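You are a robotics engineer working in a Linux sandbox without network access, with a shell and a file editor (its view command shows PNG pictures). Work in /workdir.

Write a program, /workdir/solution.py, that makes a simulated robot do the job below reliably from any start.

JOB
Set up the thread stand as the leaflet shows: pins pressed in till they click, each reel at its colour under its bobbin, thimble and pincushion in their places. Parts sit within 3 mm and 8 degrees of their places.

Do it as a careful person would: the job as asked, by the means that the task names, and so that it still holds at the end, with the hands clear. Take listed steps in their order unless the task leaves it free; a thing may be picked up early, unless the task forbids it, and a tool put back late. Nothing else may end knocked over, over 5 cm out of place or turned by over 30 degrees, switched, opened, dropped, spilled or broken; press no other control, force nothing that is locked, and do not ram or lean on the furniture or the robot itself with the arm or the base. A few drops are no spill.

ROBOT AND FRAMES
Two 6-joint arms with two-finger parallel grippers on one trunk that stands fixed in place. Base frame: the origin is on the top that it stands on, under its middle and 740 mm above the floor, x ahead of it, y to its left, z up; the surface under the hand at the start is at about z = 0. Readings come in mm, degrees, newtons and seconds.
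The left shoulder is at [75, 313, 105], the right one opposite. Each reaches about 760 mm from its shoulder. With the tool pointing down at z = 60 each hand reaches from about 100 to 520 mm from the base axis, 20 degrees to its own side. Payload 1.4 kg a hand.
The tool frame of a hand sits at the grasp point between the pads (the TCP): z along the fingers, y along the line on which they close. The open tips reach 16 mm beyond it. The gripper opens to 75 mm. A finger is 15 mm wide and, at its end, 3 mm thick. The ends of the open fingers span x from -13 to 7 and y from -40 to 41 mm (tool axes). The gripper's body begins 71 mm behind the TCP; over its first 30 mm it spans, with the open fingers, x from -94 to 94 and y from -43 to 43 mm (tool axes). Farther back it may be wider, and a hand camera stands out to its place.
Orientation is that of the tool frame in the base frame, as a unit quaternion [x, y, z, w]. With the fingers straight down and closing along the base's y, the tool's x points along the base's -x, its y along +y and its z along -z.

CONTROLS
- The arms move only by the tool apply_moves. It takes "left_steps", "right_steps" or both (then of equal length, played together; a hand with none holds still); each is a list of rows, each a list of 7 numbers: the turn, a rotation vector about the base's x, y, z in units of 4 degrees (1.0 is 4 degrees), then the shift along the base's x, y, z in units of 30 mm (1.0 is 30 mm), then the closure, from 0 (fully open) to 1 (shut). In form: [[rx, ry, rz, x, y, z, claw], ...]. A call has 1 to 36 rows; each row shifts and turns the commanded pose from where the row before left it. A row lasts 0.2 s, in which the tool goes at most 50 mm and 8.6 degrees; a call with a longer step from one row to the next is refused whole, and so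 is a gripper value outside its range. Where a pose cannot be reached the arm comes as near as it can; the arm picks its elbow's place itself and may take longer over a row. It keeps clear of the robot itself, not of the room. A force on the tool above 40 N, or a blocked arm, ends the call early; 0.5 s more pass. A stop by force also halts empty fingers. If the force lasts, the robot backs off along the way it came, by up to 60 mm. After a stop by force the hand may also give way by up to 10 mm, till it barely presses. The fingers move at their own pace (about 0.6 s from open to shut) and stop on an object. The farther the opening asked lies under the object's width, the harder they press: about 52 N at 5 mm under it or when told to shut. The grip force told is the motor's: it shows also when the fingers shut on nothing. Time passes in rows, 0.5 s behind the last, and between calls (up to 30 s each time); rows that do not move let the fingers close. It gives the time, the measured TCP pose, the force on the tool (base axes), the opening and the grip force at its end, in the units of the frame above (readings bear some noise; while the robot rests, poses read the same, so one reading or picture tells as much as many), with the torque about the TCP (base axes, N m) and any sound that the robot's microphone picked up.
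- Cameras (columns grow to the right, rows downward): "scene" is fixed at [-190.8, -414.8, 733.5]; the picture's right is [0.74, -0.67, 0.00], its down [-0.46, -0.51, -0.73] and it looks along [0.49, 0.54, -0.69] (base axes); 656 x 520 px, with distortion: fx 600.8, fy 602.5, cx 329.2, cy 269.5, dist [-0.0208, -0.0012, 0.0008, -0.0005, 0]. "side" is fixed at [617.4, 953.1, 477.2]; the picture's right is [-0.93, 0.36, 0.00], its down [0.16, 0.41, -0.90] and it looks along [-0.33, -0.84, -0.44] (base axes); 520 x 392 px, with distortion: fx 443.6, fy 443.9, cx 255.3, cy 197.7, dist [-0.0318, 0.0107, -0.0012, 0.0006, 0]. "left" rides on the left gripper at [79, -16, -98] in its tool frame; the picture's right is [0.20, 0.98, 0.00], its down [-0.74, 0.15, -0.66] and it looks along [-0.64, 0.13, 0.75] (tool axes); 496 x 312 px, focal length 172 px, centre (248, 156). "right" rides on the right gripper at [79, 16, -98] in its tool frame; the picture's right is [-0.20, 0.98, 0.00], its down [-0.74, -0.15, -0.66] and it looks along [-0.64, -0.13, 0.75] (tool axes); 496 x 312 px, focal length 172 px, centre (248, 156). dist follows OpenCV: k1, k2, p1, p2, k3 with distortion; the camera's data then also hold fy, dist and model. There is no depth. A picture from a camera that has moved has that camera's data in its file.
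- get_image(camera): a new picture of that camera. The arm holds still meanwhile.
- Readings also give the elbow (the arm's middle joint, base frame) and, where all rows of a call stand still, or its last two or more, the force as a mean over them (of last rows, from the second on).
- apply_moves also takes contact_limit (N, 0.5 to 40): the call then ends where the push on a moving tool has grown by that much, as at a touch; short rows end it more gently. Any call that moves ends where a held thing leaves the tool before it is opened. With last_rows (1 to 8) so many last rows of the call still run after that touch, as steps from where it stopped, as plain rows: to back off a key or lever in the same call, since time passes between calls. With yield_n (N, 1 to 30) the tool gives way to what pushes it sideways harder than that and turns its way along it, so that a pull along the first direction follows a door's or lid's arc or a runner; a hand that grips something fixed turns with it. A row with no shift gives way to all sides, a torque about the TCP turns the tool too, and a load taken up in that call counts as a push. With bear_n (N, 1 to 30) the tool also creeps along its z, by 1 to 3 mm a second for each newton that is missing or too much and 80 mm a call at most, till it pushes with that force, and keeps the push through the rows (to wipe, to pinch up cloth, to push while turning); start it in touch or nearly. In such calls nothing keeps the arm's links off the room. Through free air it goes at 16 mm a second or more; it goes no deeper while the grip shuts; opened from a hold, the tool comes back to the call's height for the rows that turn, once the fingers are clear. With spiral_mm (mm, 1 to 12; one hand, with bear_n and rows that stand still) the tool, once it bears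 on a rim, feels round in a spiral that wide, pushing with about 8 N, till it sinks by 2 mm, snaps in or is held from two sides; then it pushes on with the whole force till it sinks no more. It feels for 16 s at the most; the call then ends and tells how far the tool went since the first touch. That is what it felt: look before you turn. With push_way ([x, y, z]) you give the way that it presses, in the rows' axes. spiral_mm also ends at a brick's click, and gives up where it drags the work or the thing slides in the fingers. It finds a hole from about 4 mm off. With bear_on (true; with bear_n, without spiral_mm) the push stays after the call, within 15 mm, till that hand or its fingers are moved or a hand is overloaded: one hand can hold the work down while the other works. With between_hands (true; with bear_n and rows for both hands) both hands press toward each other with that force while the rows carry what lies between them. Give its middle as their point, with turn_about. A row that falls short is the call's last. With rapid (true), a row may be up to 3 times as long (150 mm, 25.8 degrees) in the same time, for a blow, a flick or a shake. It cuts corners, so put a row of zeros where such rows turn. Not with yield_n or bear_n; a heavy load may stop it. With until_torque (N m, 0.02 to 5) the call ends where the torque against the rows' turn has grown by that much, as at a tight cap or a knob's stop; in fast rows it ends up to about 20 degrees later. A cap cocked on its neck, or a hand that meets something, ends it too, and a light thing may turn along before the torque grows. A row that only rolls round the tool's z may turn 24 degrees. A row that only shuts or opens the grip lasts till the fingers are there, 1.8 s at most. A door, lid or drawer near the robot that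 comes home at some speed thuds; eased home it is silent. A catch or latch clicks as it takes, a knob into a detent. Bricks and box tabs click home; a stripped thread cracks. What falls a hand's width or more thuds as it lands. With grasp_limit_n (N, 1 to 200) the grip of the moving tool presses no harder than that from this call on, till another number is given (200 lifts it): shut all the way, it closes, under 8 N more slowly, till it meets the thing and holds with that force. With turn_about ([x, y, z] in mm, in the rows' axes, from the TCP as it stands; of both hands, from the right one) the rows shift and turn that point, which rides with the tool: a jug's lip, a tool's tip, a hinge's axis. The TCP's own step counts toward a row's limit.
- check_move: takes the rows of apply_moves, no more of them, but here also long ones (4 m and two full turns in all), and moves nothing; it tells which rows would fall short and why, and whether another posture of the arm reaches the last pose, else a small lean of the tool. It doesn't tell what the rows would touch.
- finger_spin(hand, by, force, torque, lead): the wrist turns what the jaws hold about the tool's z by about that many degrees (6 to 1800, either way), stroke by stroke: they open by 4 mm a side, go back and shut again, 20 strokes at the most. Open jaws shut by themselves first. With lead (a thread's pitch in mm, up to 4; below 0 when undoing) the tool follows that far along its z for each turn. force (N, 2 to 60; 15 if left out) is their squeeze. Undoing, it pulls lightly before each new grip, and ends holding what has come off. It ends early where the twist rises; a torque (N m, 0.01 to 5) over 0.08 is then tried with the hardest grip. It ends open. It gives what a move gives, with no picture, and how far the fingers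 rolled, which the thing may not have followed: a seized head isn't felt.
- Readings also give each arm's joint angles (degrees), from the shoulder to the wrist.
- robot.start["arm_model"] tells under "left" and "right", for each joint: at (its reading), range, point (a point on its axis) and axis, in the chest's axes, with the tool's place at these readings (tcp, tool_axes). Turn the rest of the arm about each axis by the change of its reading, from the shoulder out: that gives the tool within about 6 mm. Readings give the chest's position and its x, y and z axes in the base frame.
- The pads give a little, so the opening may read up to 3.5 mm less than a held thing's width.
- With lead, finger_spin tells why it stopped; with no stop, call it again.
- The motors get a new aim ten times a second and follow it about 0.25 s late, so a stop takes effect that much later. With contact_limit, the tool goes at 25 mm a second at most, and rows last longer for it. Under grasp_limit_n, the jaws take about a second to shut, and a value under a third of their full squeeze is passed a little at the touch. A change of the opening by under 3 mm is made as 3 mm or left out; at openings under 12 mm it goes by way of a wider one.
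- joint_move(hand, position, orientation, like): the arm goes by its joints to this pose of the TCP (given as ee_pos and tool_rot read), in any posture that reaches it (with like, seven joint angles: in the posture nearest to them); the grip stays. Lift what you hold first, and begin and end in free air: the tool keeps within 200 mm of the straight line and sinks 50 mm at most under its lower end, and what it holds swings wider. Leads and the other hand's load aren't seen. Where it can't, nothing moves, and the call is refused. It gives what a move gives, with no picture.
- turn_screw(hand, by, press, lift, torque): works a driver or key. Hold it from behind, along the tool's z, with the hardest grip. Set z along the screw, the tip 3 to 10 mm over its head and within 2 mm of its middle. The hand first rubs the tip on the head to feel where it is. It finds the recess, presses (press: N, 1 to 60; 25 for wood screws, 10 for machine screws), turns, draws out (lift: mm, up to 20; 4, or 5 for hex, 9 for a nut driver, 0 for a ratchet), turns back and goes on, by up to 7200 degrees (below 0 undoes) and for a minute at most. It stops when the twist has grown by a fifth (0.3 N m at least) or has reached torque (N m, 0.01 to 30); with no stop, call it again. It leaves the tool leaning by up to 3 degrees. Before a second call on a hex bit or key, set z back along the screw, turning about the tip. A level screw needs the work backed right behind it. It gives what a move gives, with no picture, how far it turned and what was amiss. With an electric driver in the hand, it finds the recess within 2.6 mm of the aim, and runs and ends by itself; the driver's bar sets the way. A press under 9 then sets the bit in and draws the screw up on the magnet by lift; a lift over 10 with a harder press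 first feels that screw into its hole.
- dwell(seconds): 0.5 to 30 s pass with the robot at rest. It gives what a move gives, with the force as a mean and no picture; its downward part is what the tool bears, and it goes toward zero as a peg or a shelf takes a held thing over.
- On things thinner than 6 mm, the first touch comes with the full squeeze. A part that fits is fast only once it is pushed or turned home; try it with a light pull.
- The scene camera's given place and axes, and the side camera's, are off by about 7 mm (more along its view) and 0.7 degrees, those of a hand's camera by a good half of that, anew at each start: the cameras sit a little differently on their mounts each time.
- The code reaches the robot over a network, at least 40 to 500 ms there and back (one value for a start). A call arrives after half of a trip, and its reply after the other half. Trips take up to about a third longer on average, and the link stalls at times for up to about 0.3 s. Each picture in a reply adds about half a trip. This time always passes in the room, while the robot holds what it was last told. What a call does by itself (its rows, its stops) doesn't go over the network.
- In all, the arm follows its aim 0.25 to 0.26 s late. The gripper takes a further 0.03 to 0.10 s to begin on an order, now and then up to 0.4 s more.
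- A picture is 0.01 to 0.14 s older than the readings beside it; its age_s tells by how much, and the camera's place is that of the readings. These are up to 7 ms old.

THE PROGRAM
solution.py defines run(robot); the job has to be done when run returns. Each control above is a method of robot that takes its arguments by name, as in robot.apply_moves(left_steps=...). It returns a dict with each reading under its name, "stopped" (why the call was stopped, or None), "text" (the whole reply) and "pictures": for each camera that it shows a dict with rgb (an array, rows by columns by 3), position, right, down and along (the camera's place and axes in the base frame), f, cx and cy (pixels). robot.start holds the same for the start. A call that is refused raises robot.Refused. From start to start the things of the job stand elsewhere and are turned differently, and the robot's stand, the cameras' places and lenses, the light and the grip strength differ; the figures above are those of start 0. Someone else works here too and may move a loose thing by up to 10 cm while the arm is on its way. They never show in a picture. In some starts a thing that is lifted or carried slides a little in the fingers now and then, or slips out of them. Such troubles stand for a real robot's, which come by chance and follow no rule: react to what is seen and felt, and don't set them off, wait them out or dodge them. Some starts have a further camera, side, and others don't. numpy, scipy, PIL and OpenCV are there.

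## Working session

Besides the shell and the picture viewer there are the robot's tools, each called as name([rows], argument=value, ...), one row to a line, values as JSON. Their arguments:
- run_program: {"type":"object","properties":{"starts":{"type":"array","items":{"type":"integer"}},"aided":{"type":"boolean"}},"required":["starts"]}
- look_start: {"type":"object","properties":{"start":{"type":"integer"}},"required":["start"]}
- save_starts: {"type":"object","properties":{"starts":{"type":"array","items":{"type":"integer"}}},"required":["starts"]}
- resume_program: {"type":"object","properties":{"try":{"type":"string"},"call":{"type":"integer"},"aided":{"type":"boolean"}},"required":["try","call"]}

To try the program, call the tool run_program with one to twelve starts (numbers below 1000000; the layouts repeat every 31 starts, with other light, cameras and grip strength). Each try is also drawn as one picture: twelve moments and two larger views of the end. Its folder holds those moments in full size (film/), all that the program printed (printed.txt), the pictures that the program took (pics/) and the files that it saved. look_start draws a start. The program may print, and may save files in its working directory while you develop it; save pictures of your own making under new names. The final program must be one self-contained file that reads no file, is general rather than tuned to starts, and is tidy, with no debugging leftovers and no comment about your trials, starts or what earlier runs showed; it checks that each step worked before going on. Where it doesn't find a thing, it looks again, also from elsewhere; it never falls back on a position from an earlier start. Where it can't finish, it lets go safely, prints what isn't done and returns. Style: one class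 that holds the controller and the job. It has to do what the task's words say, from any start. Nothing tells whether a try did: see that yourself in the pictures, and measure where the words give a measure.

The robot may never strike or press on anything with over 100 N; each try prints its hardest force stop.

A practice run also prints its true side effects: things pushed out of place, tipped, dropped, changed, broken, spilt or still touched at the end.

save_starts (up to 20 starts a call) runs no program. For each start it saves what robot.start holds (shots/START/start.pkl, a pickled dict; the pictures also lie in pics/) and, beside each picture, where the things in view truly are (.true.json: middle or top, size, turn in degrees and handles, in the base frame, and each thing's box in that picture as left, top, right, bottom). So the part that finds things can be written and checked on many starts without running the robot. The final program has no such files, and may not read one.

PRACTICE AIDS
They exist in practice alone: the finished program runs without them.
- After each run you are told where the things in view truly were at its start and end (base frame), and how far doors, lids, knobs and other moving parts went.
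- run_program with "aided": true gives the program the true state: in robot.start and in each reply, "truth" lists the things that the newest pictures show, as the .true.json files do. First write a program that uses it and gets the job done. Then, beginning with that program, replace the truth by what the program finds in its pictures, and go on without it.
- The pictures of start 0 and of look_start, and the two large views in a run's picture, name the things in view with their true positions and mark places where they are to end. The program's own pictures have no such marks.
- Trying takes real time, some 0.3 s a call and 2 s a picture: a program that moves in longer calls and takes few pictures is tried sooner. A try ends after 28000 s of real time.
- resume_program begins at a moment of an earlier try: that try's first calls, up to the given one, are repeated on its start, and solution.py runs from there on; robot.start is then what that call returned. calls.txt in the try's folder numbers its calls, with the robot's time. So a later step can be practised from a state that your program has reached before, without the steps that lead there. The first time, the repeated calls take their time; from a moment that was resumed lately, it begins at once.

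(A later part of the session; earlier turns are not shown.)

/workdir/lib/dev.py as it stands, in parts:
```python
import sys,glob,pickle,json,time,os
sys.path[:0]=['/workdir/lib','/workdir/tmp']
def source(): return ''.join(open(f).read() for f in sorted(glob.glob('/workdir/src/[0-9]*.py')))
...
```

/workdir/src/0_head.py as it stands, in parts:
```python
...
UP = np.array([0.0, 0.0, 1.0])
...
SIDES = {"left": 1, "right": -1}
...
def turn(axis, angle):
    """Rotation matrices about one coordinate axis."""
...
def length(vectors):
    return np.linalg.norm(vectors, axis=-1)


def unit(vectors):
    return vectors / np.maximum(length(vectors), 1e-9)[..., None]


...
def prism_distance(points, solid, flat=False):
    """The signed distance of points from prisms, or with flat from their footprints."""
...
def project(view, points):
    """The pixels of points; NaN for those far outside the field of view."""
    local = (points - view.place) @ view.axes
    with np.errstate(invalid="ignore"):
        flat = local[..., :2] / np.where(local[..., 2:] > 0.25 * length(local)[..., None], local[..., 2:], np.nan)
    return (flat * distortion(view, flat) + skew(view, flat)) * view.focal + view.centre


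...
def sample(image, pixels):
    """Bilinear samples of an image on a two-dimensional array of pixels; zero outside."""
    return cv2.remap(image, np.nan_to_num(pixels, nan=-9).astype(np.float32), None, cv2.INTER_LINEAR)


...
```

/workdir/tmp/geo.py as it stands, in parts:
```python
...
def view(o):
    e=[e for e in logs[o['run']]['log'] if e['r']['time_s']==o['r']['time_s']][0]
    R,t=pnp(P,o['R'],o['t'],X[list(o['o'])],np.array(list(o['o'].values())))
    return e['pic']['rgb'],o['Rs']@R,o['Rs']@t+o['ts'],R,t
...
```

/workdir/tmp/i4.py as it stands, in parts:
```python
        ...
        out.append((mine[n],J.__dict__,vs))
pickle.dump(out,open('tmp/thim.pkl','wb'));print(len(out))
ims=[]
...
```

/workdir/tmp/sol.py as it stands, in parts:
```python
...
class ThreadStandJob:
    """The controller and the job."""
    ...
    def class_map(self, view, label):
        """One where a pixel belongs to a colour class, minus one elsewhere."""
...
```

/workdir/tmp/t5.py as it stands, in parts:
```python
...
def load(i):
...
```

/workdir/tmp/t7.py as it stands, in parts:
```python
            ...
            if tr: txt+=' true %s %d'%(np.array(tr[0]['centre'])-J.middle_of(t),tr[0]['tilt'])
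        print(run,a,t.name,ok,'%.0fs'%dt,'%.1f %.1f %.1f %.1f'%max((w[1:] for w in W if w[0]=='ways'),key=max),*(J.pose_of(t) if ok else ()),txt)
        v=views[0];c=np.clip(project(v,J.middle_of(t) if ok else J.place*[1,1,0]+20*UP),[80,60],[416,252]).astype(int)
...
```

View /workdir/tmp/a.png

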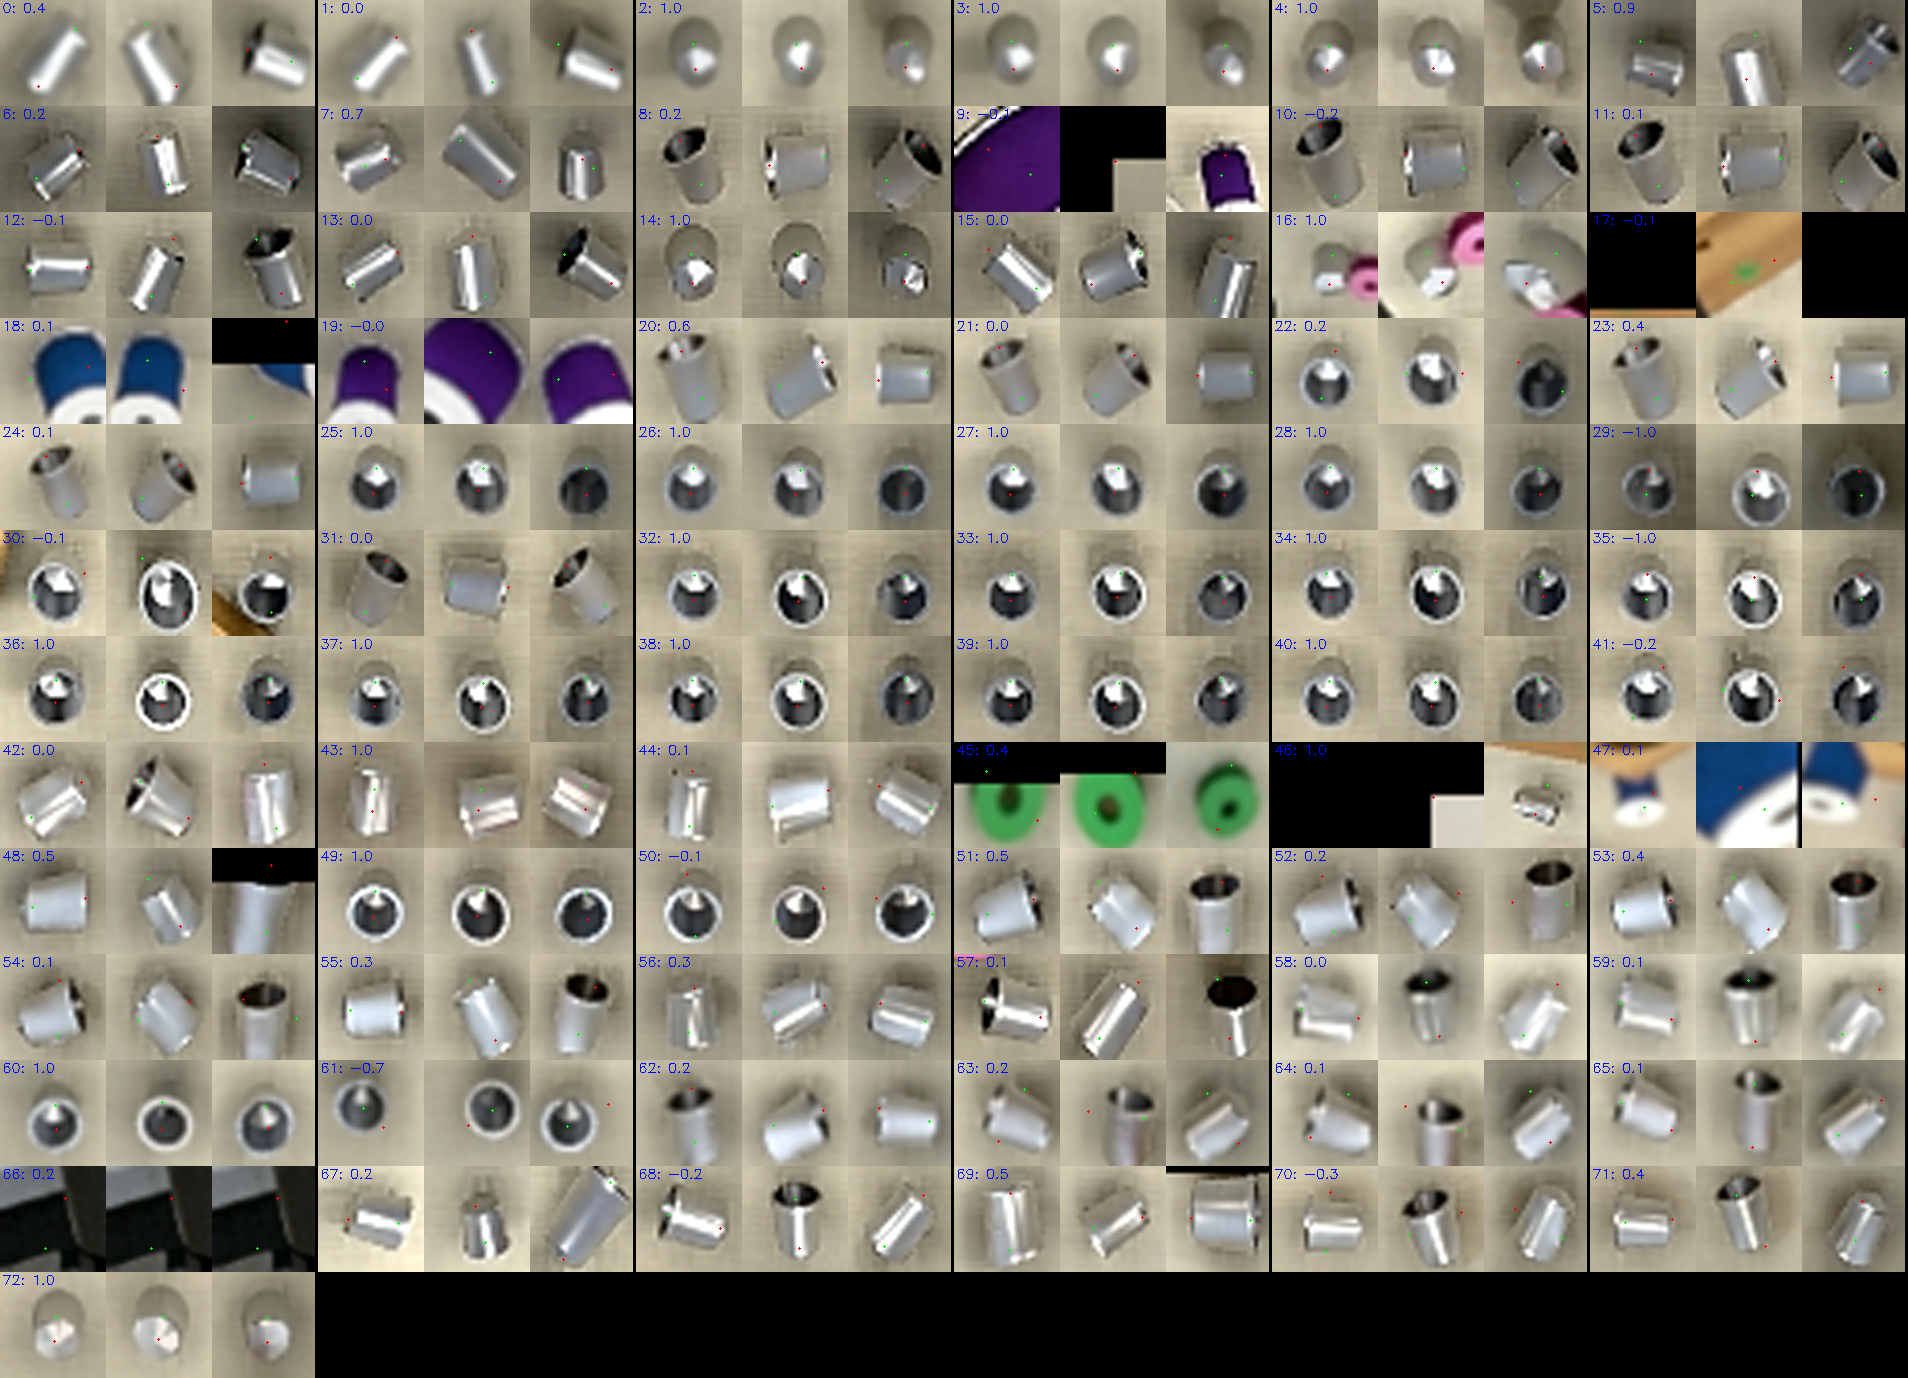

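```bash
cd /workdir && grep -n "^def sample" -A10 src/0_head.py; grep -n "^def project" -A14 src/0_head.py; grep -n "^def across" -A5 src/0_head.py; cat > tmp/i5.py <<'E'
import sys,re;sys.path[:0]=['/workdir/lib']
from dev import *
data=pickle.load(open('tmp/thim.pkl','rb'))
def maps(J,view):
    steel=J.class_map(view,'steel');value=view.maps['hsv'][2]
    ground=cv2.medianBlur(np.clip(255*value,0,255).astype(np.uint8),61)/255
    dark=np.clip((0.72-value/(ground+.01))/0.2,0,1)
    free=1-np.maximum.reduce([view.arms,*view.fingers.values()])
    return np.stack([(steel>0)*(1-dark),dark,np.ones_like(dark)],-1).astype(np.float32)*free[...,None]
def mirrored(J,seed,views,solids):
    rings=np.array([(2.5,-11,0,-1,.3),(5.8,-11,0,-1,.8),(9.1,-9,1,.07,1),(8.8,-4.5,1,.07,1),(8.5,0,1,.07,1),(8.2,4.5,1,.07,1),(7,8.3,.82,.57,.7),(3.5,10.2,.16,.99,.45)]).repeat(16,0)
    around=turn(2,np.arange(len(rings))*np.pi/8)[:,:,0]
    skin,normals=around*rings[:,:1]+UP*rings[:,1:2],around*rings[:,2:3]+UP*rings[:,3:4]
    ms=[maps(J,v) for v in views]
    rng=J.random
    tips=rng.choice([0,np.pi,np.pi/2+.07],2000,p=[.15,.15,.7]);yaws=rng.uniform(0,2*np.pi,2000);middles=np.tile(seed,(2000,1))
    for step in np.geomspace(5,.4,9):
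        middles=middles+step*rng.normal(size=middles.shape)*[1,1,.5];yaws=yaws+step/12*rng.normal(size=len(yaws))
        axes=np.swapaxes(turn(2,yaws)@turn(1,tips),1,2)
        points,facing=middles[:,None]+skin@axes,normals@axes;scores=0
        for v,m in zip(views,ms):
            sight=unit(v.place-middles)[:,None];cos=(facing*sight).sum(-1)
            bright,dark,free=np.moveaxis(sample(m,project(v,points)),-1,0)
            gain=np.where(rings[:,3]<0,3*dark+1.3*bright-free,np.where(2*cos*facing[...,2]>sight[...,2],2*bright+.5*dark-free,-.5*dark))
            scores=scores+(np.maximum(cos,0)*gain)@rings[:,4]/12*np.clip(v.focal[0]*9.5/length(seed-v.place)/6,0,1)
        floors=np.r_[0,solids[prism_distance(seed,solids,flat=True)<5,7]]
        scores=scores-.02*np.abs(middles[:,2:]-10-floors).min(1)**2
        best=np.concatenate([np.argsort(np.where(tips==t,-scores,np.inf))[:10] for t in np.unique(tips)]).repeat(10)
        if step<.41: break
        middles,yaws,tips=middles[best],yaws[best],tips[best]
    k=scores.argmax()
    return middles[k],axes[k,2],[round(scores[tips==t].max(),1) for t in np.unique(tips)]
ims=[];t0=time.time()
for k,(c,d,vs) in enumerate(data):
    J=ThreadStandJob.__new__(ThreadStandJob);J.__dict__=d
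    for v in vs: v.image=v.image.astype(np.float32)
    owners,solids=J.solids(J.parts)
    mid,ax,sc=mirrored(J,c[2],vs,solids[[o is J.stand for o in owners]])
    for v in ([v for v in vs if v.name in SIDES]*3)[:3]:
        px=np.nan_to_num(project(v,mid));R=int(np.clip(22*172/length(mid-v.place),12,40));o=(px-R).astype(int)
        a=cv2.resize(cv2.warpAffine(np.clip(v.image,0,255).astype(np.uint8),np.c_[np.eye(2),-o],(2*R,2*R)),(106,106),interpolation=cv2.INTER_CUBIC)
        s=106/(2*R)
        for j,q in enumerate((-11,11)): cv2.circle(a,tuple(((np.nan_to_num(project(v,mid+q*ax))-o+.5)*s).astype(int)),2,((0,255,0),(255,0,0))[j],-1)
        ims.append(a)
    cv2.putText(ims[-3],'%d: %.0f'%(k,ax[2]),(2,12),0,.45,(0,0,255),1);cv2.putText(ims[-2],'%.1f %.1f %.1f'%tuple(sc),(0,12),0,.42,(0,0,255),1);ims[-1][:,-3:]=0
print((time.time()-t0)/len(data))
n=18;ims=ims[:216]
cv2.imwrite('tmp/a.png',np.concatenate([np.concatenate(ims[k:k+n],1) for k in range(0,len(ims),n)])[...,::-1])
E
python tmp/i5.py
```

```text
340:def sample(image, pixels):
341-    """Bilinear samples of an image on a two-dimensional array of pixels; zero outside."""
342-    return cv2.remap(image, np.nan_to_num(pixels, nan=-9).astype(np.float32), None, cv2.INTER_LINEAR)
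343-
344-
345-def paint(mask, pixels, value=1, margin=0):
346-    """Fills the convex hull of pixels."""
347-    pixels = pixels[np.isfinite(pixels[:, 0])]
348-    if len(pixels) > 2:
349-        hull = np.round(cv2.convexHull(pixels.astype(np.float32)) * 16).astype(np.int32)
350-        cv2.fillConvexPoly(mask, hull, value, shift=4)
308:def project(view, points):
309-    """The pixels of points; NaN for those far outside the field of view."""
310-    local = (points - view.place) @ view.axes
311-    with np.errstate(invalid="ignore"):
312-        flat = local[..., :2] / np.where(local[..., 2:] > 0.25 * length(local)[..., None], local[..., 2:], np.nan)
313-    return (flat * distortion(view, flat) + skew(view, flat)) * view.focal + view.centre
314-
315-
316-def distortion(view, flat):
317-    square = np.minimum((flat ** 2).sum(-1, keepdims=True), 1.0)
318-    return 1 + view.lens[0] * square + view.lens[1] * square ** 2
319-
320-
321-def skew(view, flat):
322-    pull = view.lens[[3, 2]]
160:def across(axis):
161-    """Two unit vectors at right angles to an axis and to each other."""
162-    first = unit(np.cross(axis, np.eye(3)[np.argmin(np.abs(axis))]))
163-    return np.stack([first, np.cross(axis, first)])
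164-
165-
0.6680572000268388
```

```bash
cd /workdir && ls && wc -l src/*.py && cat tmp/i5.py
```

```text
fin.py
lib
mk.py
pics
runs
shots
solution.py
src
src_bak1
src_bak10
src_bak11
src_bak12
src_bak13
src_bak14
src_bak2
src_bak3
src_bak4
src_bak5
src_bak6
src_bak7
src_bak8
src_bak9
start0
tmp
   354 src/0_head.py
   219 src/1_filter.py
   323 src/2_room.py
   584 src/3_vision.py
   173 src/4_motion.py
   468 src/5_job.py
   175 src/6_work.py
    47 src/dev.py
  2343 total
import sys,re;sys.path[:0]=['/workdir/lib']
from dev import *
data=pickle.load(open('tmp/thim.pkl','rb'))
def maps(J,view):
    steel=J.class_map(view,'steel');value=view.maps['hsv'][2]
    ground=cv2.medianBlur(np.clip(255*value,0,255).astype(np.uint8),61)/255
    dark=np.clip((0.72-value/(ground+.01))/0.2,0,1)
    free=1-np.maximum.reduce([view.arms,*view.fingers.values()])
    return np.stack([(steel>0)*(1-dark),dark,np.ones_like(dark)],-1).astype(np.float32)*free[...,None]
def mirrored(J,seed,views,solids):
    rings=np.array([(2.5,-11,0,-1,.3),(5.8,-11,0,-1,.8),(9.1,-9,1,.07,1),(8.8,-4.5,1,.07,1),(8.5,0,1,.07,1),(8.2,4.5,1,.07,1),(7,8.3,.82,.57,.7),(3.5,10.2,.16,.99,.45)]).repeat(16,0)
    around=turn(2,np.arange(len(rings))*np.pi/8)[:,:,0]
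    skin,normals=around*rings[:,:1]+UP*rings[:,1:2],around*rings[:,2:3]+UP*rings[:,3:4]
    ms=[maps(J,v) for v in views]
    rng=J.random
    tips=rng.choice([0,np.pi,np.pi/2+.07],2000,p=[.15,.15,.7]);yaws=rng.uniform(0,2*np.pi,2000);middles=np.tile(seed,(2000,1))
    for step in np.geomspace(5,.4,9):
        middles=middles+step*rng.normal(size=middles.shape)*[1,1,.5];yaws=yaws+step/12*rng.normal(size=len(yaws))
        axes=np.swapaxes(turn(2,yaws)@turn(1,tips),1,2)
        points,facing=middles[:,None]+skin@axes,normals@axes;scores=0
        for v,m in zip(views,ms):
            sight=unit(v.place-middles)[:,None];cos=(facing*sight).sum(-1)
            bright,dark,free=np.moveaxis(sample(m,project(v,points)),-1,0)
            gain=np.where(rings[:,3]<0,3*dark+1.3*bright-free,np.where(2*cos*facing[...,2]>sight[...,2],2*bright+.5*dark-free,-.5*dark))
            scores=scores+(np.maximum(cos,0)*gain)@rings[:,4]/12*np.clip(v.focal[0]*9.5/length(seed-v.place)/6,0,1)
        floors=np.r_[0,solids[prism_distance(seed,solids,flat=True)<5,7]]
        scores=scores-.02*np.abs(middles[:,2:]-10-floors).min(1)**2
        best=np.concatenate([np.argsort(np.where(tips==t,-scores,np.inf))[:10] for t in np.unique(tips)]).repeat(10)
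        if step<.41: break
        middles,yaws,tips=middles[best],yaws[best],tips[best]
    k=scores.argmax()
    return middles[k],axes[k,2],[round(scores[tips==t].max(),1) for t in np.unique(tips)]
ims=[];t0=time.time()
for k,(c,d,vs) in enumerate(data):
    J=ThreadStandJob.__new__(ThreadStandJob);J.__dict__=d
    for v in vs: v.image=v.image.astype(np.float32)
    owners,solids=J.solids(J.parts)
    mid,ax,sc=mirrored(J,c[2],vs,solids[[o is J.stand for o in owners]])
    for v in ([v for v in vs if v.name in SIDES]*3)[:3]:
        px=np.nan_to_num(project(v,mid));R=int(np.clip(22*172/length(mid-v.place),12,40));o=(px-R).astype(int)
        a=cv2.resize(cv2.warpAffine(np.clip(v.image,0,255).astype(np.uint8),np.c_[np.eye(2),-o],(2*R,2*R)),(106,106),interpolation=cv2.INTER_CUBIC)
        s=106/(2*R)
        for j,q in enumerate((-11,11)): cv2.circle(a,tuple(((np.nan_to_num(project(v,mid+q*ax))-o+.5)*s).astype(int)),2,((0,255,0),(255,0,0))[j],-1)
        ims.append(a)
    cv2.putText(ims[-3],'%d: %.0f'%(k,ax[2]),(2,12),0,.45,(0,0,255),1);cv2.putText(ims[-2],'%.1f %.1f %.1f'%tuple(sc),(0,12),0,.42,(0,0,255),1);ims[-1][:,-3:]=0
print((time.time()-t0)/len(data))
n=18;ims=ims[:216]
cv2.imwrite('tmp/a.png',np.concatenate([np.concatenate(ims[k:k+n],1) for k in range(0,len(ims),n)])[...,::-1])
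```

View /workdir/tmp/a.png

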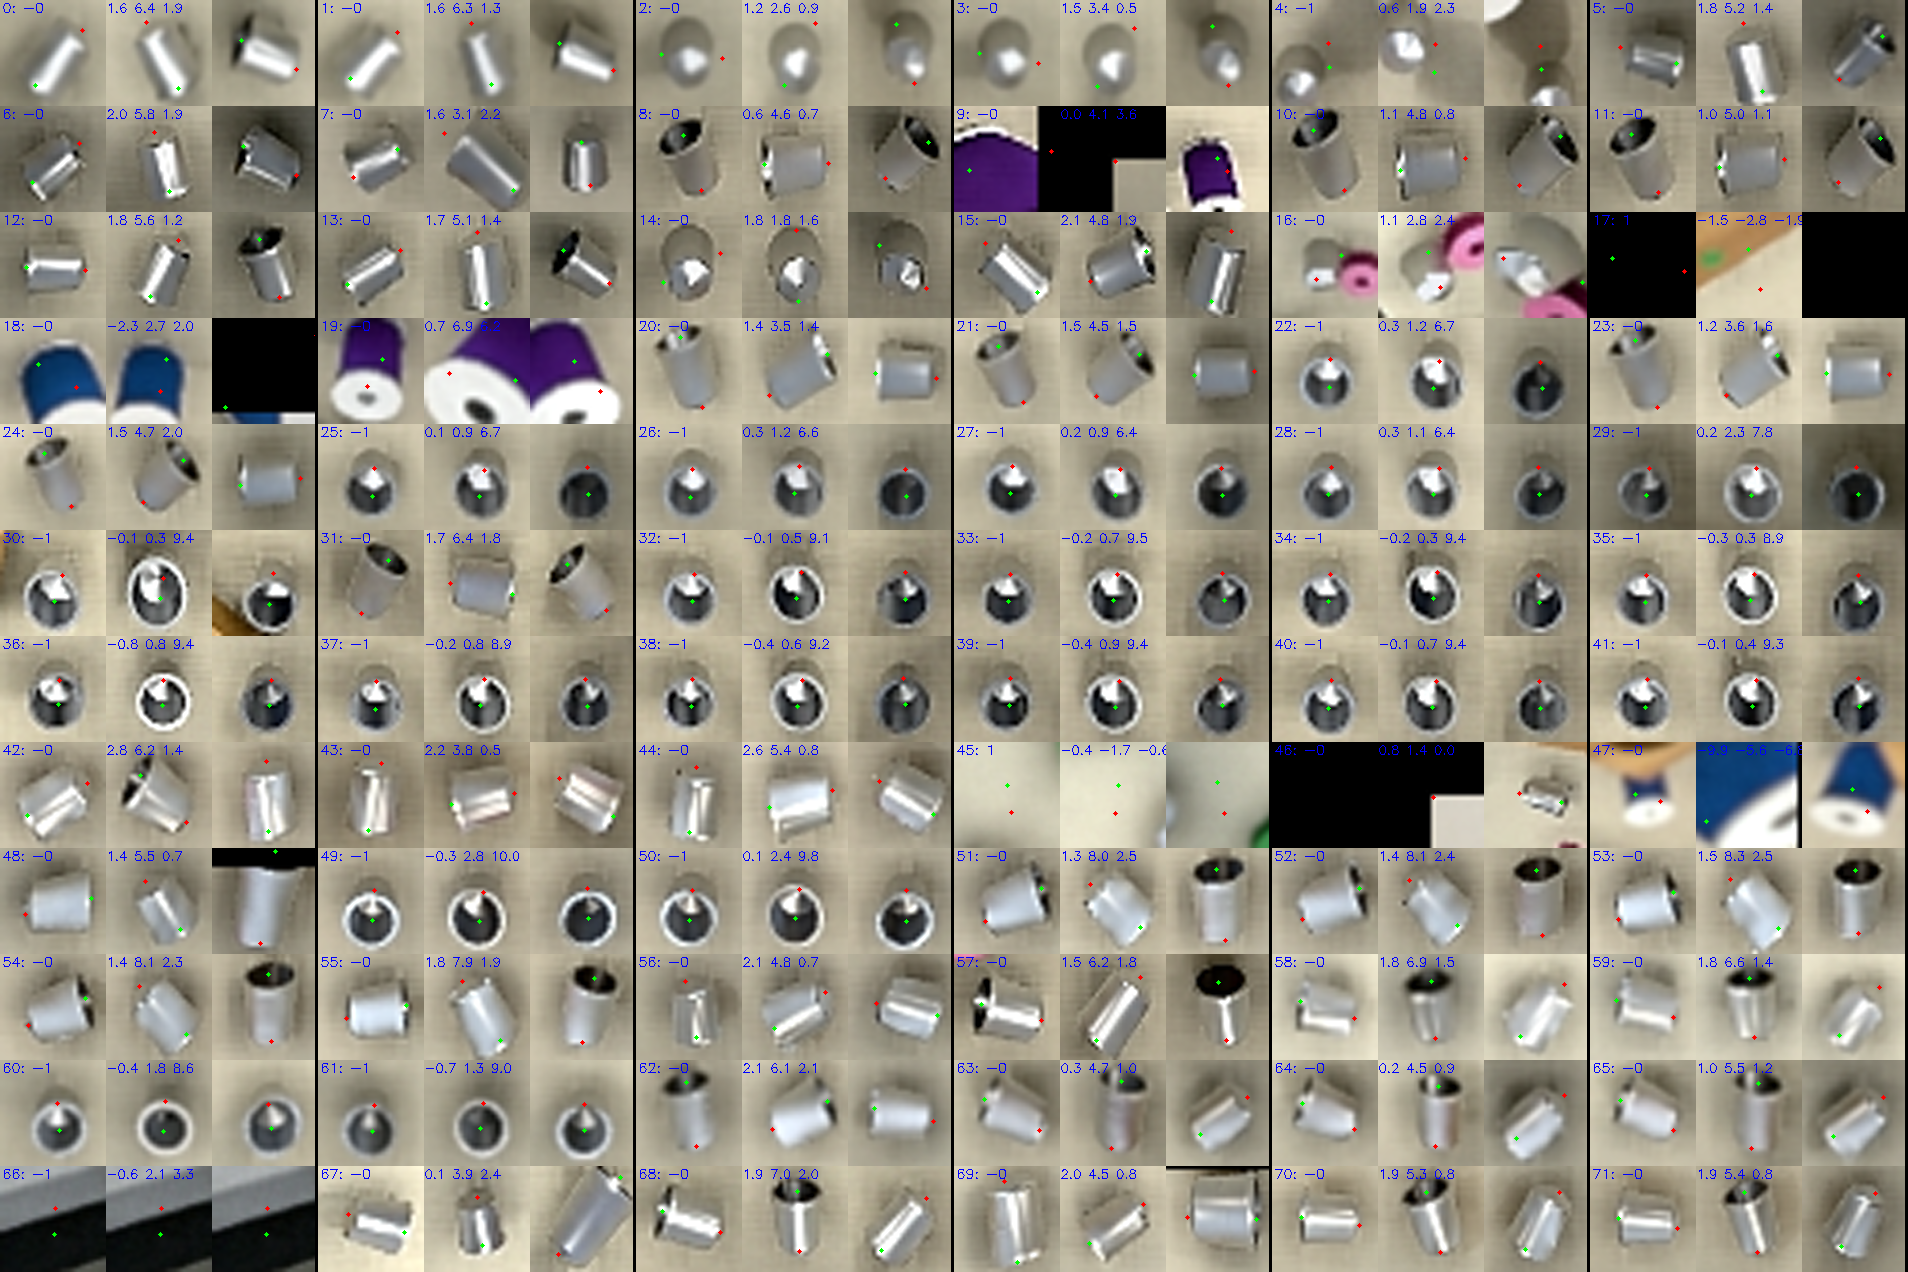

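```bash
cd /workdir && cat src/3_vision.py | sed -n 1,330p
```

```text
    # ---------------------------------------------------------------- pictures

    def view_of(self, name, picture):
        """A picture with its camera's data, white-balanced on the table."""
        view = Record(name=name, focal=np.array([picture["f"], picture.get("fy", picture["f"])]),
                      centre=np.array([picture["cx"], picture["cy"]]) - 0.5,
                      lens=np.array(picture.get("dist", np.zeros(5))), maps={},
                      told=(picture["position"], np.stack([picture[k] for k in ("right", "down", "along")], 1)),
                      joints=self.arms[name].joints if name in SIDES else None)
        self.aim(view)
        image = picture["rgb"].astype(np.float32)
        tables = self.gains.setdefault(name, [])
        if len(tables) < 7:
            colours = sample(image, project(view, grid(span(40, 460, 12), span(-600, 600, 12), [0]))[None])[0]
            colours = colours[(colours.max(1) > 90) & (colours.min(1) > 0.6 * colours.max(1))]
            tables.append(np.median(colours, 0) if len(colours) > 30 else TABLE_COLOUR)
        view.image = image * (TABLE_COLOUR / np.median(tables, 0)).astype(np.float32)
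        view.size = np.array(image.shape[1::-1])
        self.mask_arms(view)
        return view

    def mask_arms(self, view):
        """Marks the pixels that the arms cover. The camera's own fingers are kept apart."""
        view.arms, view.fingers = np.zeros(view.image.shape[:2], np.uint8), {}
        corners = unit(grid([-1, 0, 1], [-1, 0, 1], [-1, 0, 1]))
        for hand, arm in self.arms.items():
            place, tool = self.tool_pose(hand)
            parts = [project(view, place + part[::3] @ tool.T) for part in self.hand_parts(hand, arm.gap)]
            balls = self.arm_balls(self.true_joints(hand), self.base(hand))[:-1]
            if hand == view.name:
                for side in (1, -1):
                    edge = project(view, place + finger(arm.gap, side) @ tool.T)
                    view.fingers[side] = paint(np.zeros_like(view.arms), edge, margin=1)
                parts, balls = parts[2:3], balls[:5]
            for pixels in parts:
                paint(view.arms, pixels, margin=0 if hand == view.name else 5)
            for ball in balls:
                paint(view.arms, project(view, ball[:3] + corners * ball[3]), margin=3)

    def class_map(self, view, label):
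        """One where a pixel belongs to a colour class, minus one elsewhere."""
        if not view.maps:
            view.maps["hsv"] = cv2.split(cv2.cvtColor(view.image / 255, cv2.COLOR_RGB2HSV))
        if label not in view.maps:
            hue, saturation, value = view.maps["hsv"]
            blueness = (view.image[..., 2] - view.image[..., 0]) / (255 * value + 5)
            if label in HUES:
                low, high, least = HUES[label]
                inside = ((hue - low) % 360 < high - low) & (saturation > least) & (value > 0.12)
            elif label == "brass":
                yellow = cv2.GaussianBlur(view.image @ [-0.55, 1, -0.45] / (view.image.sum(-1) + 100), (0, 0), 0.6)
                around = cv2.medianBlur(np.clip(1000 * yellow + 50, 0, 255).astype(np.uint8), 25)
                inside = (1000 * yellow + 50 > around + 11.0) & (np.abs(hue - 47) < 15)
            elif label in ("white", "steel"):
                inside = (blueness > -0.105) & (saturation < 0.3) & (value > (0.5 if label == "white" else 0.2))
            elif label == "table":
                inside = (blueness < -0.09) & (saturation < 0.36) & (value > 0.3)
            elif label in ("dull", "odd"):
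                plain = np.maximum(self.class_map(view, "table"), self.class_map(view, "wood")) > 0
                inside = plain if label == "dull" else ~plain
            elif label == "glint":
                spots = cv2.morphologyEx(self.class_map(view, "odd"), cv2.MORPH_OPEN, np.ones((2, 2)))
                inside = cv2.dilate(spots, np.ones((5, 5))) > 0
            elif label == "dark":
                inside = (value < 0.42) & (blueness > -0.3)
            else:
                inside = value < 0.68 * cv2.blur(value, (15, 15))
            view.maps[label] = np.where(inside, 1, -1).astype(np.float32)
        return view.maps[label]

    def clear_of(self, view, thing, foot, axis, owners, solids):
        """One where nothing is expected between the camera and a thing, zero elsewhere."""
        hidden, middle = view.arms.copy(), foot + axis * thing.height / 2
        if view.fingers:
            place, tool = view.tool
            gap, local, eye = self.arms[view.name].gap, (middle - place) @ tool, (view.place - place) @ tool
            for side, mask in view.fingers.items():
                if max(side * local[1], side * eye[1]) > gap / 2 - 1:
                    hidden |= mask
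            load = self.arms[view.name].load
            if load and load is not thing:
                for _, _, pixels in self.outline(view, load, *self.pose_of(load)):
                    paint(hidden, pixels, margin=3)
        steps = span(0.02, 1.4, 0.02)
        line = view.place + steps[:, None] * (middle - view.place)
        apart = prism_distance(line[:, None], solids, flat=True)
        near = prism_distance(line[:, None], solids).min(0) < thing.height / 2 + thing.radius + 12
        inside = apart[np.searchsorted(steps, 0.995)] < 0
        ahead = (steps[apart.argmin(0)] < 0.99) & (solids[:, 7] > min(foot[2], middle[2]) + 2)
        for k in np.flatnonzero(near & np.where(inside, solids[:, 6] > middle[2], ahead)):
            if owners[k] is not thing:
                paint(hidden, project(view, prism_corners(solids[k])), margin=1)
        return (1 - hidden).astype(np.float32)

    @staticmethod
    def outline(view, thing, foot, axis):
        """A thing's parts from the farthest to the nearest: class, points on its rings, their pixels."""
        angles = np.arange(32) * np.pi / 16
        circle = 1.003 * np.c_[np.cos(angles), np.sin(angles)] @ across(axis)
        bare = bool(thing.hand) or thing.frame is thing.own if thing.kind == "pin" else axis[2] < 0.7
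        dome = "red" if axis @ unit(view.place - foot) > -0.75 else None
        labels, parts = {"own": thing.colour, "red": dome, **(TOPPLED if axis[2] < 0.7 else {})}, []
        for label, rings in (BARE.get(thing.kind, []) if bare else []) + SHAPES[thing.kind]:
            points = np.concatenate([foot + axis * z + circle * radius for radius, z in rings])
            parts.append((labels.get(label, label), points, project(view, points)))
        return parts[::1 if axis @ (view.place - foot) > thing.height / 2 else -1]

    def locate(self, view, thing, foot, axis, reach, clear):
        """Slides a thing's colour template over the picture, by up to reach pixels."""
        parts = self.outline(view, thing, foot, axis)
        pixels = np.concatenate([p for _, _, p in parts])
        if not np.isfinite(pixels).all() or np.ptp(pixels, axis=0).max() > 250:
            return Record(foot=foot, quality=0.0, visible=0.0, expected=0.0)
        corner = np.floor(pixels.min(0)) - 4
        size = (np.ceil(pixels.max(0)) + 5 - corner).astype(int)
        canvas = np.zeros(size[::-1] * 3, np.uint8)
        for k, (_, _, outline) in enumerate(parts):
            paint(canvas, (outline - corner) * 3 + 1, k + 1)
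        body = (canvas > 0).astype(np.uint8)
        ring = cv2.dilate(body, np.ones((21, 21), np.uint8)) - cv2.dilate(body, np.ones((7, 7), np.uint8))
        labels = list(dict.fromkeys(label for label, _, _ in parts if label))
        regions = [(label, 0.7 / len(labels), np.isin(canvas, [k + 1 for k, p in enumerate(parts) if p[0] == label]))
                   for label in labels]
        regions.append(("odd" if thing is self.thimble else "red" if "red" in labels else labels[0], -0.3, ring))
        reach = int(np.ceil(reach))
        shift = np.c_[np.eye(2), reach - corner]

        def crop(image):
            return cv2.warpAffine(image, shift, tuple(map(int, size + 2 * reach)), flags=cv2.INTER_NEAREST)

        glare = thing.kind == "bobbin" and foot[2] < 55 and not thing.hand and axis @ unit(view.place - foot) > 0.95
        clear, score, visible = crop(clear), 0, 0
        for label, weight, region in regions:
            template = cv2.resize(region.astype(np.float32), tuple(map(int, size)), interpolation=cv2.INTER_AREA)
            template /= max(template.sum(), 1e-3)
            votes = np.maximum(*(crop(self.class_map(view, name)) for name in (label, "white" if glare else label)))
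            score = score + weight * cv2.matchTemplate(votes * clear, template, cv2.TM_CCORR)
            visible = visible + abs(weight) * cv2.matchTemplate(clear, template, cv2.TM_CCORR)
        offsets = grid(*[np.arange(-reach, reach + 1)] * 2)[:, ::-1]
        quality = ((score + 0.03) / (visible + 0.06)).ravel()
        best = np.argmax((1.2 * score / (visible + 0.2)).ravel() - 0.05 * (length(offsets) / reach) ** 2)
        middle = foot + axis * thing.height / 2
        depth = (middle - view.place) @ view.axes[:, 2]
        moved = view.place + ray(view, project(view, middle) + offsets[best]) * depth - middle
        return Record(foot=foot + moved, quality=quality[best], visible=min(visible.ravel()[best], 1.0),
                      expected=visible[reach, reach])

    def contour(self, view, thing, foot, axis, clear):
        """Points on a thing's visible edges, with the edges' normals in the picture."""
        points, normals, covers = [], [], []
        for _, rings, pixels in self.outline(view, thing, foot, axis)[::-1]:
            if not np.isfinite(pixels).all():
                continue
            hull = cv2.convexHull(pixels.astype(np.float32), returnPoints=False)[:, 0]
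            loop = np.r_[hull, hull[0]]
            sides = np.diff(pixels[loop], axis=0)
            arc = np.r_[0, np.cumsum(length(sides))]
            at = np.linspace(0, arc[-1], int(np.clip(arc[-1] / 2.5, 12, 48)), endpoint=False)
            side = np.clip(np.searchsorted(arc, at, "right") - 1, 0, len(sides) - 1)
            share = (at - arc[side]) / np.maximum(length(sides[side]), 1e-6)
            edge = rings[loop[side]] + share[:, None] * (rings[loop[side + 1]] - rings[loop[side]])
            outward, where = unit(sides[:, ::-1] * [1, -1]), project(view, edge)
            keep = np.ones(len(at), bool)
            for normal, level in covers:
                keep &= (where @ normal.T - level).max(1) > 1.0
            probes = where[:, None] + outward[side][:, None] * np.array([-1.0, 0, 1.5])[:, None]
            keep &= sample(clear, probes).min(1) > 0.5
            points.append(edge[keep])
            normals.append(outward[side][keep])
            covers.append((outward, (outward * pixels[hull]).sum(1)))
        return (np.concatenate(points), np.concatenate(normals)) if points else (np.zeros((0, 3)), np.zeros((0, 2)))

    @staticmethod
    def trace(view, pixels, normals, reach):
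        """The strongest change of colour near each pixel, along its normal: its offset and its strength."""
        steps = np.arange(-reach - 1, reach + 1.01, 0.5)
        profile = sample(view.image, pixels[:, None] + normals[:, None] * steps[:, None])
        change = length(profile[:, 2:] - profile[:, :-2])
        peaks = (change[:, 1:-1] >= change[:, :-2]) & (change[:, 1:-1] >= change[:, 2:])
        best = np.argmax(peaks * np.sqrt(change[:, 1:-1]) * np.exp(-0.5 * (steps[2:-2] / reach) ** 2), 1)
        rows = np.arange(len(pixels))
        before, peak, after = (change[rows, best + k] for k in range(3))
        offset = steps[2 + best] + np.clip(0.25 * (after - before) / np.maximum(2 * peak - before - after, 1e-3),
                                           -0.25, 0.25)
        return offset, np.clip((peak - 4) / 14, 0, 1) * peaks[rows, best]

    def fit(self, view, thing, foot, axis, clear, slack, pivot):
        """Fits a thing's edges. Each row of slack is a likely shift and turn about the pivot."""
        def posed(amounts):
            twist = amounts @ slack
            return pivot + twist[:3] + spin(twist[3:]) @ (foot - pivot), spin(twist[3:]) @ axis

        amounts = np.zeros(len(slack))
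        for reach in (2.5, 1.5, 1.5):
            points, normals = self.contour(view, thing, *posed(amounts), clear)
            if len(points) < 7:
                return None
            pixels = project(view, points)
            offset, strength = self.trace(view, pixels, normals, reach)
            nudged = points + 0.01 * (slack[:, None, :3] + np.cross(slack[:, None, 3:], points - pivot))
            slope = ((project(view, nudged) - pixels) * normals).sum(-1).T / 0.01
            step, noise = np.zeros(len(slack)), 0.3 * np.sqrt(max(len(points) / 14, 1))
            for width in (reach, 0.8, 0.5, 0.5):
                weight = strength / (1 + ((offset - slope @ step) / width) ** 2) / noise ** 2
                scatter = np.linalg.inv(slope.T * weight @ slope + np.eye(len(slack)))
                step = scatter @ (slope.T * weight @ offset - amounts)
            amounts = amounts + step
        foot, axis = posed(amounts)
        lever = slack[:, :3] + np.cross(slack[:, 3:], foot + axis * thing.height / 2 - pivot)
        return Record(foot=foot, axis=axis, scatter=lever.T @ scatter @ lever, amounts=amounts,
                      support=np.mean(strength * (np.abs(offset - slope @ step) < 0.7)))

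    def measure(self, view, thing, foot, axis, reach, room):
        """Looks for a thing near an expected pose; gives how well it matched and the fit, if any.

        From afar, any white edge over the table has the colours of a thimble, so its outline has to be plainer.
        """
        clear = self.clear_of(view, thing, foot, axis, *room)
        match = self.locate(view, thing, foot, axis, reach, clear)
        if match.visible < 0.36 or match.quality < 0.45:
            return match, None
        middle = match.foot + axis * thing.height / 2
        sight = middle - view.place
        slack = np.zeros((5, 6))
        slack[:2, :3], slack[2, :3] = across(unit(sight)) * length(sight) * 4 / view.focal[0], 0.06 * sight
        slack[3:, 3:] = across(axis) * DEG if plumb(axis) else [8 * DEG * UP, DEG * np.cross(axis, UP)]
        fit = self.fit(view, thing, match.foot, axis, clear, slack, middle)
        distant = standing(axis) and foot[2] < 12 and length(sight) > 170
        least = {"mast": 0.8, "thimble": 0.55 if distant else 0.35}.get(thing.kind, 0.35)
        sound = fit and fit.support > least and abs(fit.amounts[2]) < 4
        if sound:
            fit.worth = match.quality * match.visible
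        return match, fit if sound else None

    def sighting_of(self, view, thing, fit):
        play = 2.5 if thing.done and thing.kind != "pin" else 1.5 * (thing.kind == "mast")
        sighting = self.sighting(view, thing.frame, thing.foot + thing.axis * thing.height / 2,
                                 fit.foot + fit.axis * thing.height / 2, fit.scatter + np.eye(3) * play ** 2,
                                 0.45 if thing.own else 0.25)
        sighting.thing, sighting.axis, sighting.worth = thing, fit.axis, fit.worth
        return sighting

    def reconcile(self, view, sightings, prior):
        """Corrects the filter from a prior. Where sightings disagree, the arm may be farther off than usual."""
        outcomes = []
        for unusual in (False, True)[:1 + (view.name in SIDES)]:
            self.state, self.spread = prior[0].copy(), prior[1].copy()
            if unusual:
                self.unsettle(view.name, 0.5, 4)
            kept = self.correct(view, sightings)
            outcomes.append((sum(sighting.worth for sighting in kept) - 0.5 * unusual, kept, self.state, self.spread))
            if len(kept) == len(sightings):
                break
        _, kept, self.state, self.spread = max(outcomes, key=lambda outcome: outcome[0])
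        self.aim(view)
        return kept

    def see(self, view, sought=None):
        """Corrects the filter by the known things in a picture and looks for those that are missing."""
        prior, sightings, tried, absent, kept = (self.state.copy(), self.spread.copy()), [], {}, {}, []
        self.aim(view)
        for _ in range(3):
            room, count = self.solids(), len(sightings)
            for k, thing in enumerate(self.things):
                if not thing.frame.known or thing.hand or any(s.thing is thing for s in sightings):
                    continue
                local, slope = self.predict(view, thing.frame, thing.foot + thing.axis * thing.height / 2)
                pixel = project(view, self.middle_of(thing))
                scale = view.focal[0] / max(local[2], 1)
                if not (np.abs(pixel - view.size / 2) < view.size / 2).all() or scale * thing.radius < 1.6:
                    continue
                lateral = np.c_[np.eye(2), -local[:2] / local[2]] @ slope
                doubt = 3 * np.sqrt(np.linalg.eigvalsh(lateral @ self.spread @ lateral.T)[-1]) + 2
                limits = {"hole": 14, "pin": 22, "mast": 12 * (view.name in SIDES and local[2] < 400)}
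                if doubt > min(limits.get(thing.kind, 120), 0.6 * tried.get(k, np.inf)):
                    continue
                tried[k] = doubt
                match, fit = self.measure(view, thing, *self.pose_of(thing), min(doubt * scale + 1, 70), room)
                absent[k] = (match.expected > 0.36 if thing is sought and standing(thing.axis)
                             else match.expected > 0.7 and match.quality < 0.3
                             and view.focal[0] * max(thing.radius, 6) > 4.5 * length(local))
                if fit:
                    sightings.append(self.sighting_of(view, thing, fit))
            if len(sightings) == count:
                break
            kept = self.reconcile(view, sightings, prior)
            if 0 < sum(s.frame is self.stand for s in kept) < 3 and self.spread_of(self.stand, prior[1]) > 12:
                kept = self.reconcile(view, [s for s in kept if s.frame is not self.stand], prior)
        view.seen = [sighting.thing for sighting in kept]
        for sighting, thing in zip(kept, view.seen):
            if not standing(thing.axis) and view.name in SIDES:
                thing.axis = inclined(sighting.axis, thing.axis[2]) @ self.frame_pose(thing.frame)[1]
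                thing.foot = sighting.point - thing.axis * thing.height / 2
        for k in tried:
            thing = self.things[k]
            if thing in view.seen:
                thing.sightings, thing.misses = thing.sightings + (view.name in SIDES), 0
                if thing.sightings and not thing.fallen:
                    self.widen(self.middle_of(thing), 200)
            elif absent[k] or any(s.thing is thing for s in sightings):
                thing.misses += 1
        self.discover(view)
        view.maps.clear()

    @staticmethod
    def label_of(thing):
        return thing.colour or {"pincushion": "red", "thimble": "steel", "pin": "brass"}[thing.kind]

    def discover(self, view):
        """Looks all over a picture for things that stand on the table, but whose place is unknown or in doubt."""
        wanted = [t for t in self.parts if t.frame is t.own and not (t.hand or t.fallen or t in view.seen)
                  and (t.misses or not t.frame.known or view.name in SIDES and not t.sightings)]
        if not wanted or not self.leaflet.known:
            return
        room, taken = self.solids(wanted), view.arms.copy()
        for solid in room[1]:
            paint(taken, project(view, prism_corners(solid)), margin=2)
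        for mask in view.fingers.values():
            taken |= mask
        view.ground = self.class_map(view, "table") * (1 - taken)
        for thing in wanted:
            patches = (self.class_map(view, self.label_of(thing)) > 0).astype(np.uint8)
            _, _, stats, centres = cv2.connectedComponentsWithStats(patches)
            fits = [self.identify(view, thing, centre, stat[4], room) for stat, centre in zip(stats[1:], centres[1:])
                    if stat[4] > 5 and not taken[int(centre[1]), int(centre[0])]]
            best = max(filter(None, fits), key=lambda fit: fit.score, default=None)
            if best and (thing.misses or not thing.frame.known or best.score > thing.score - 0.15):
                self.leave_loose(thing, best.rest, UP, 40)
                self.correct(view, [self.sighting_of(view, thing, best)])
                thing.sightings, thing.score = 0, best.score
```

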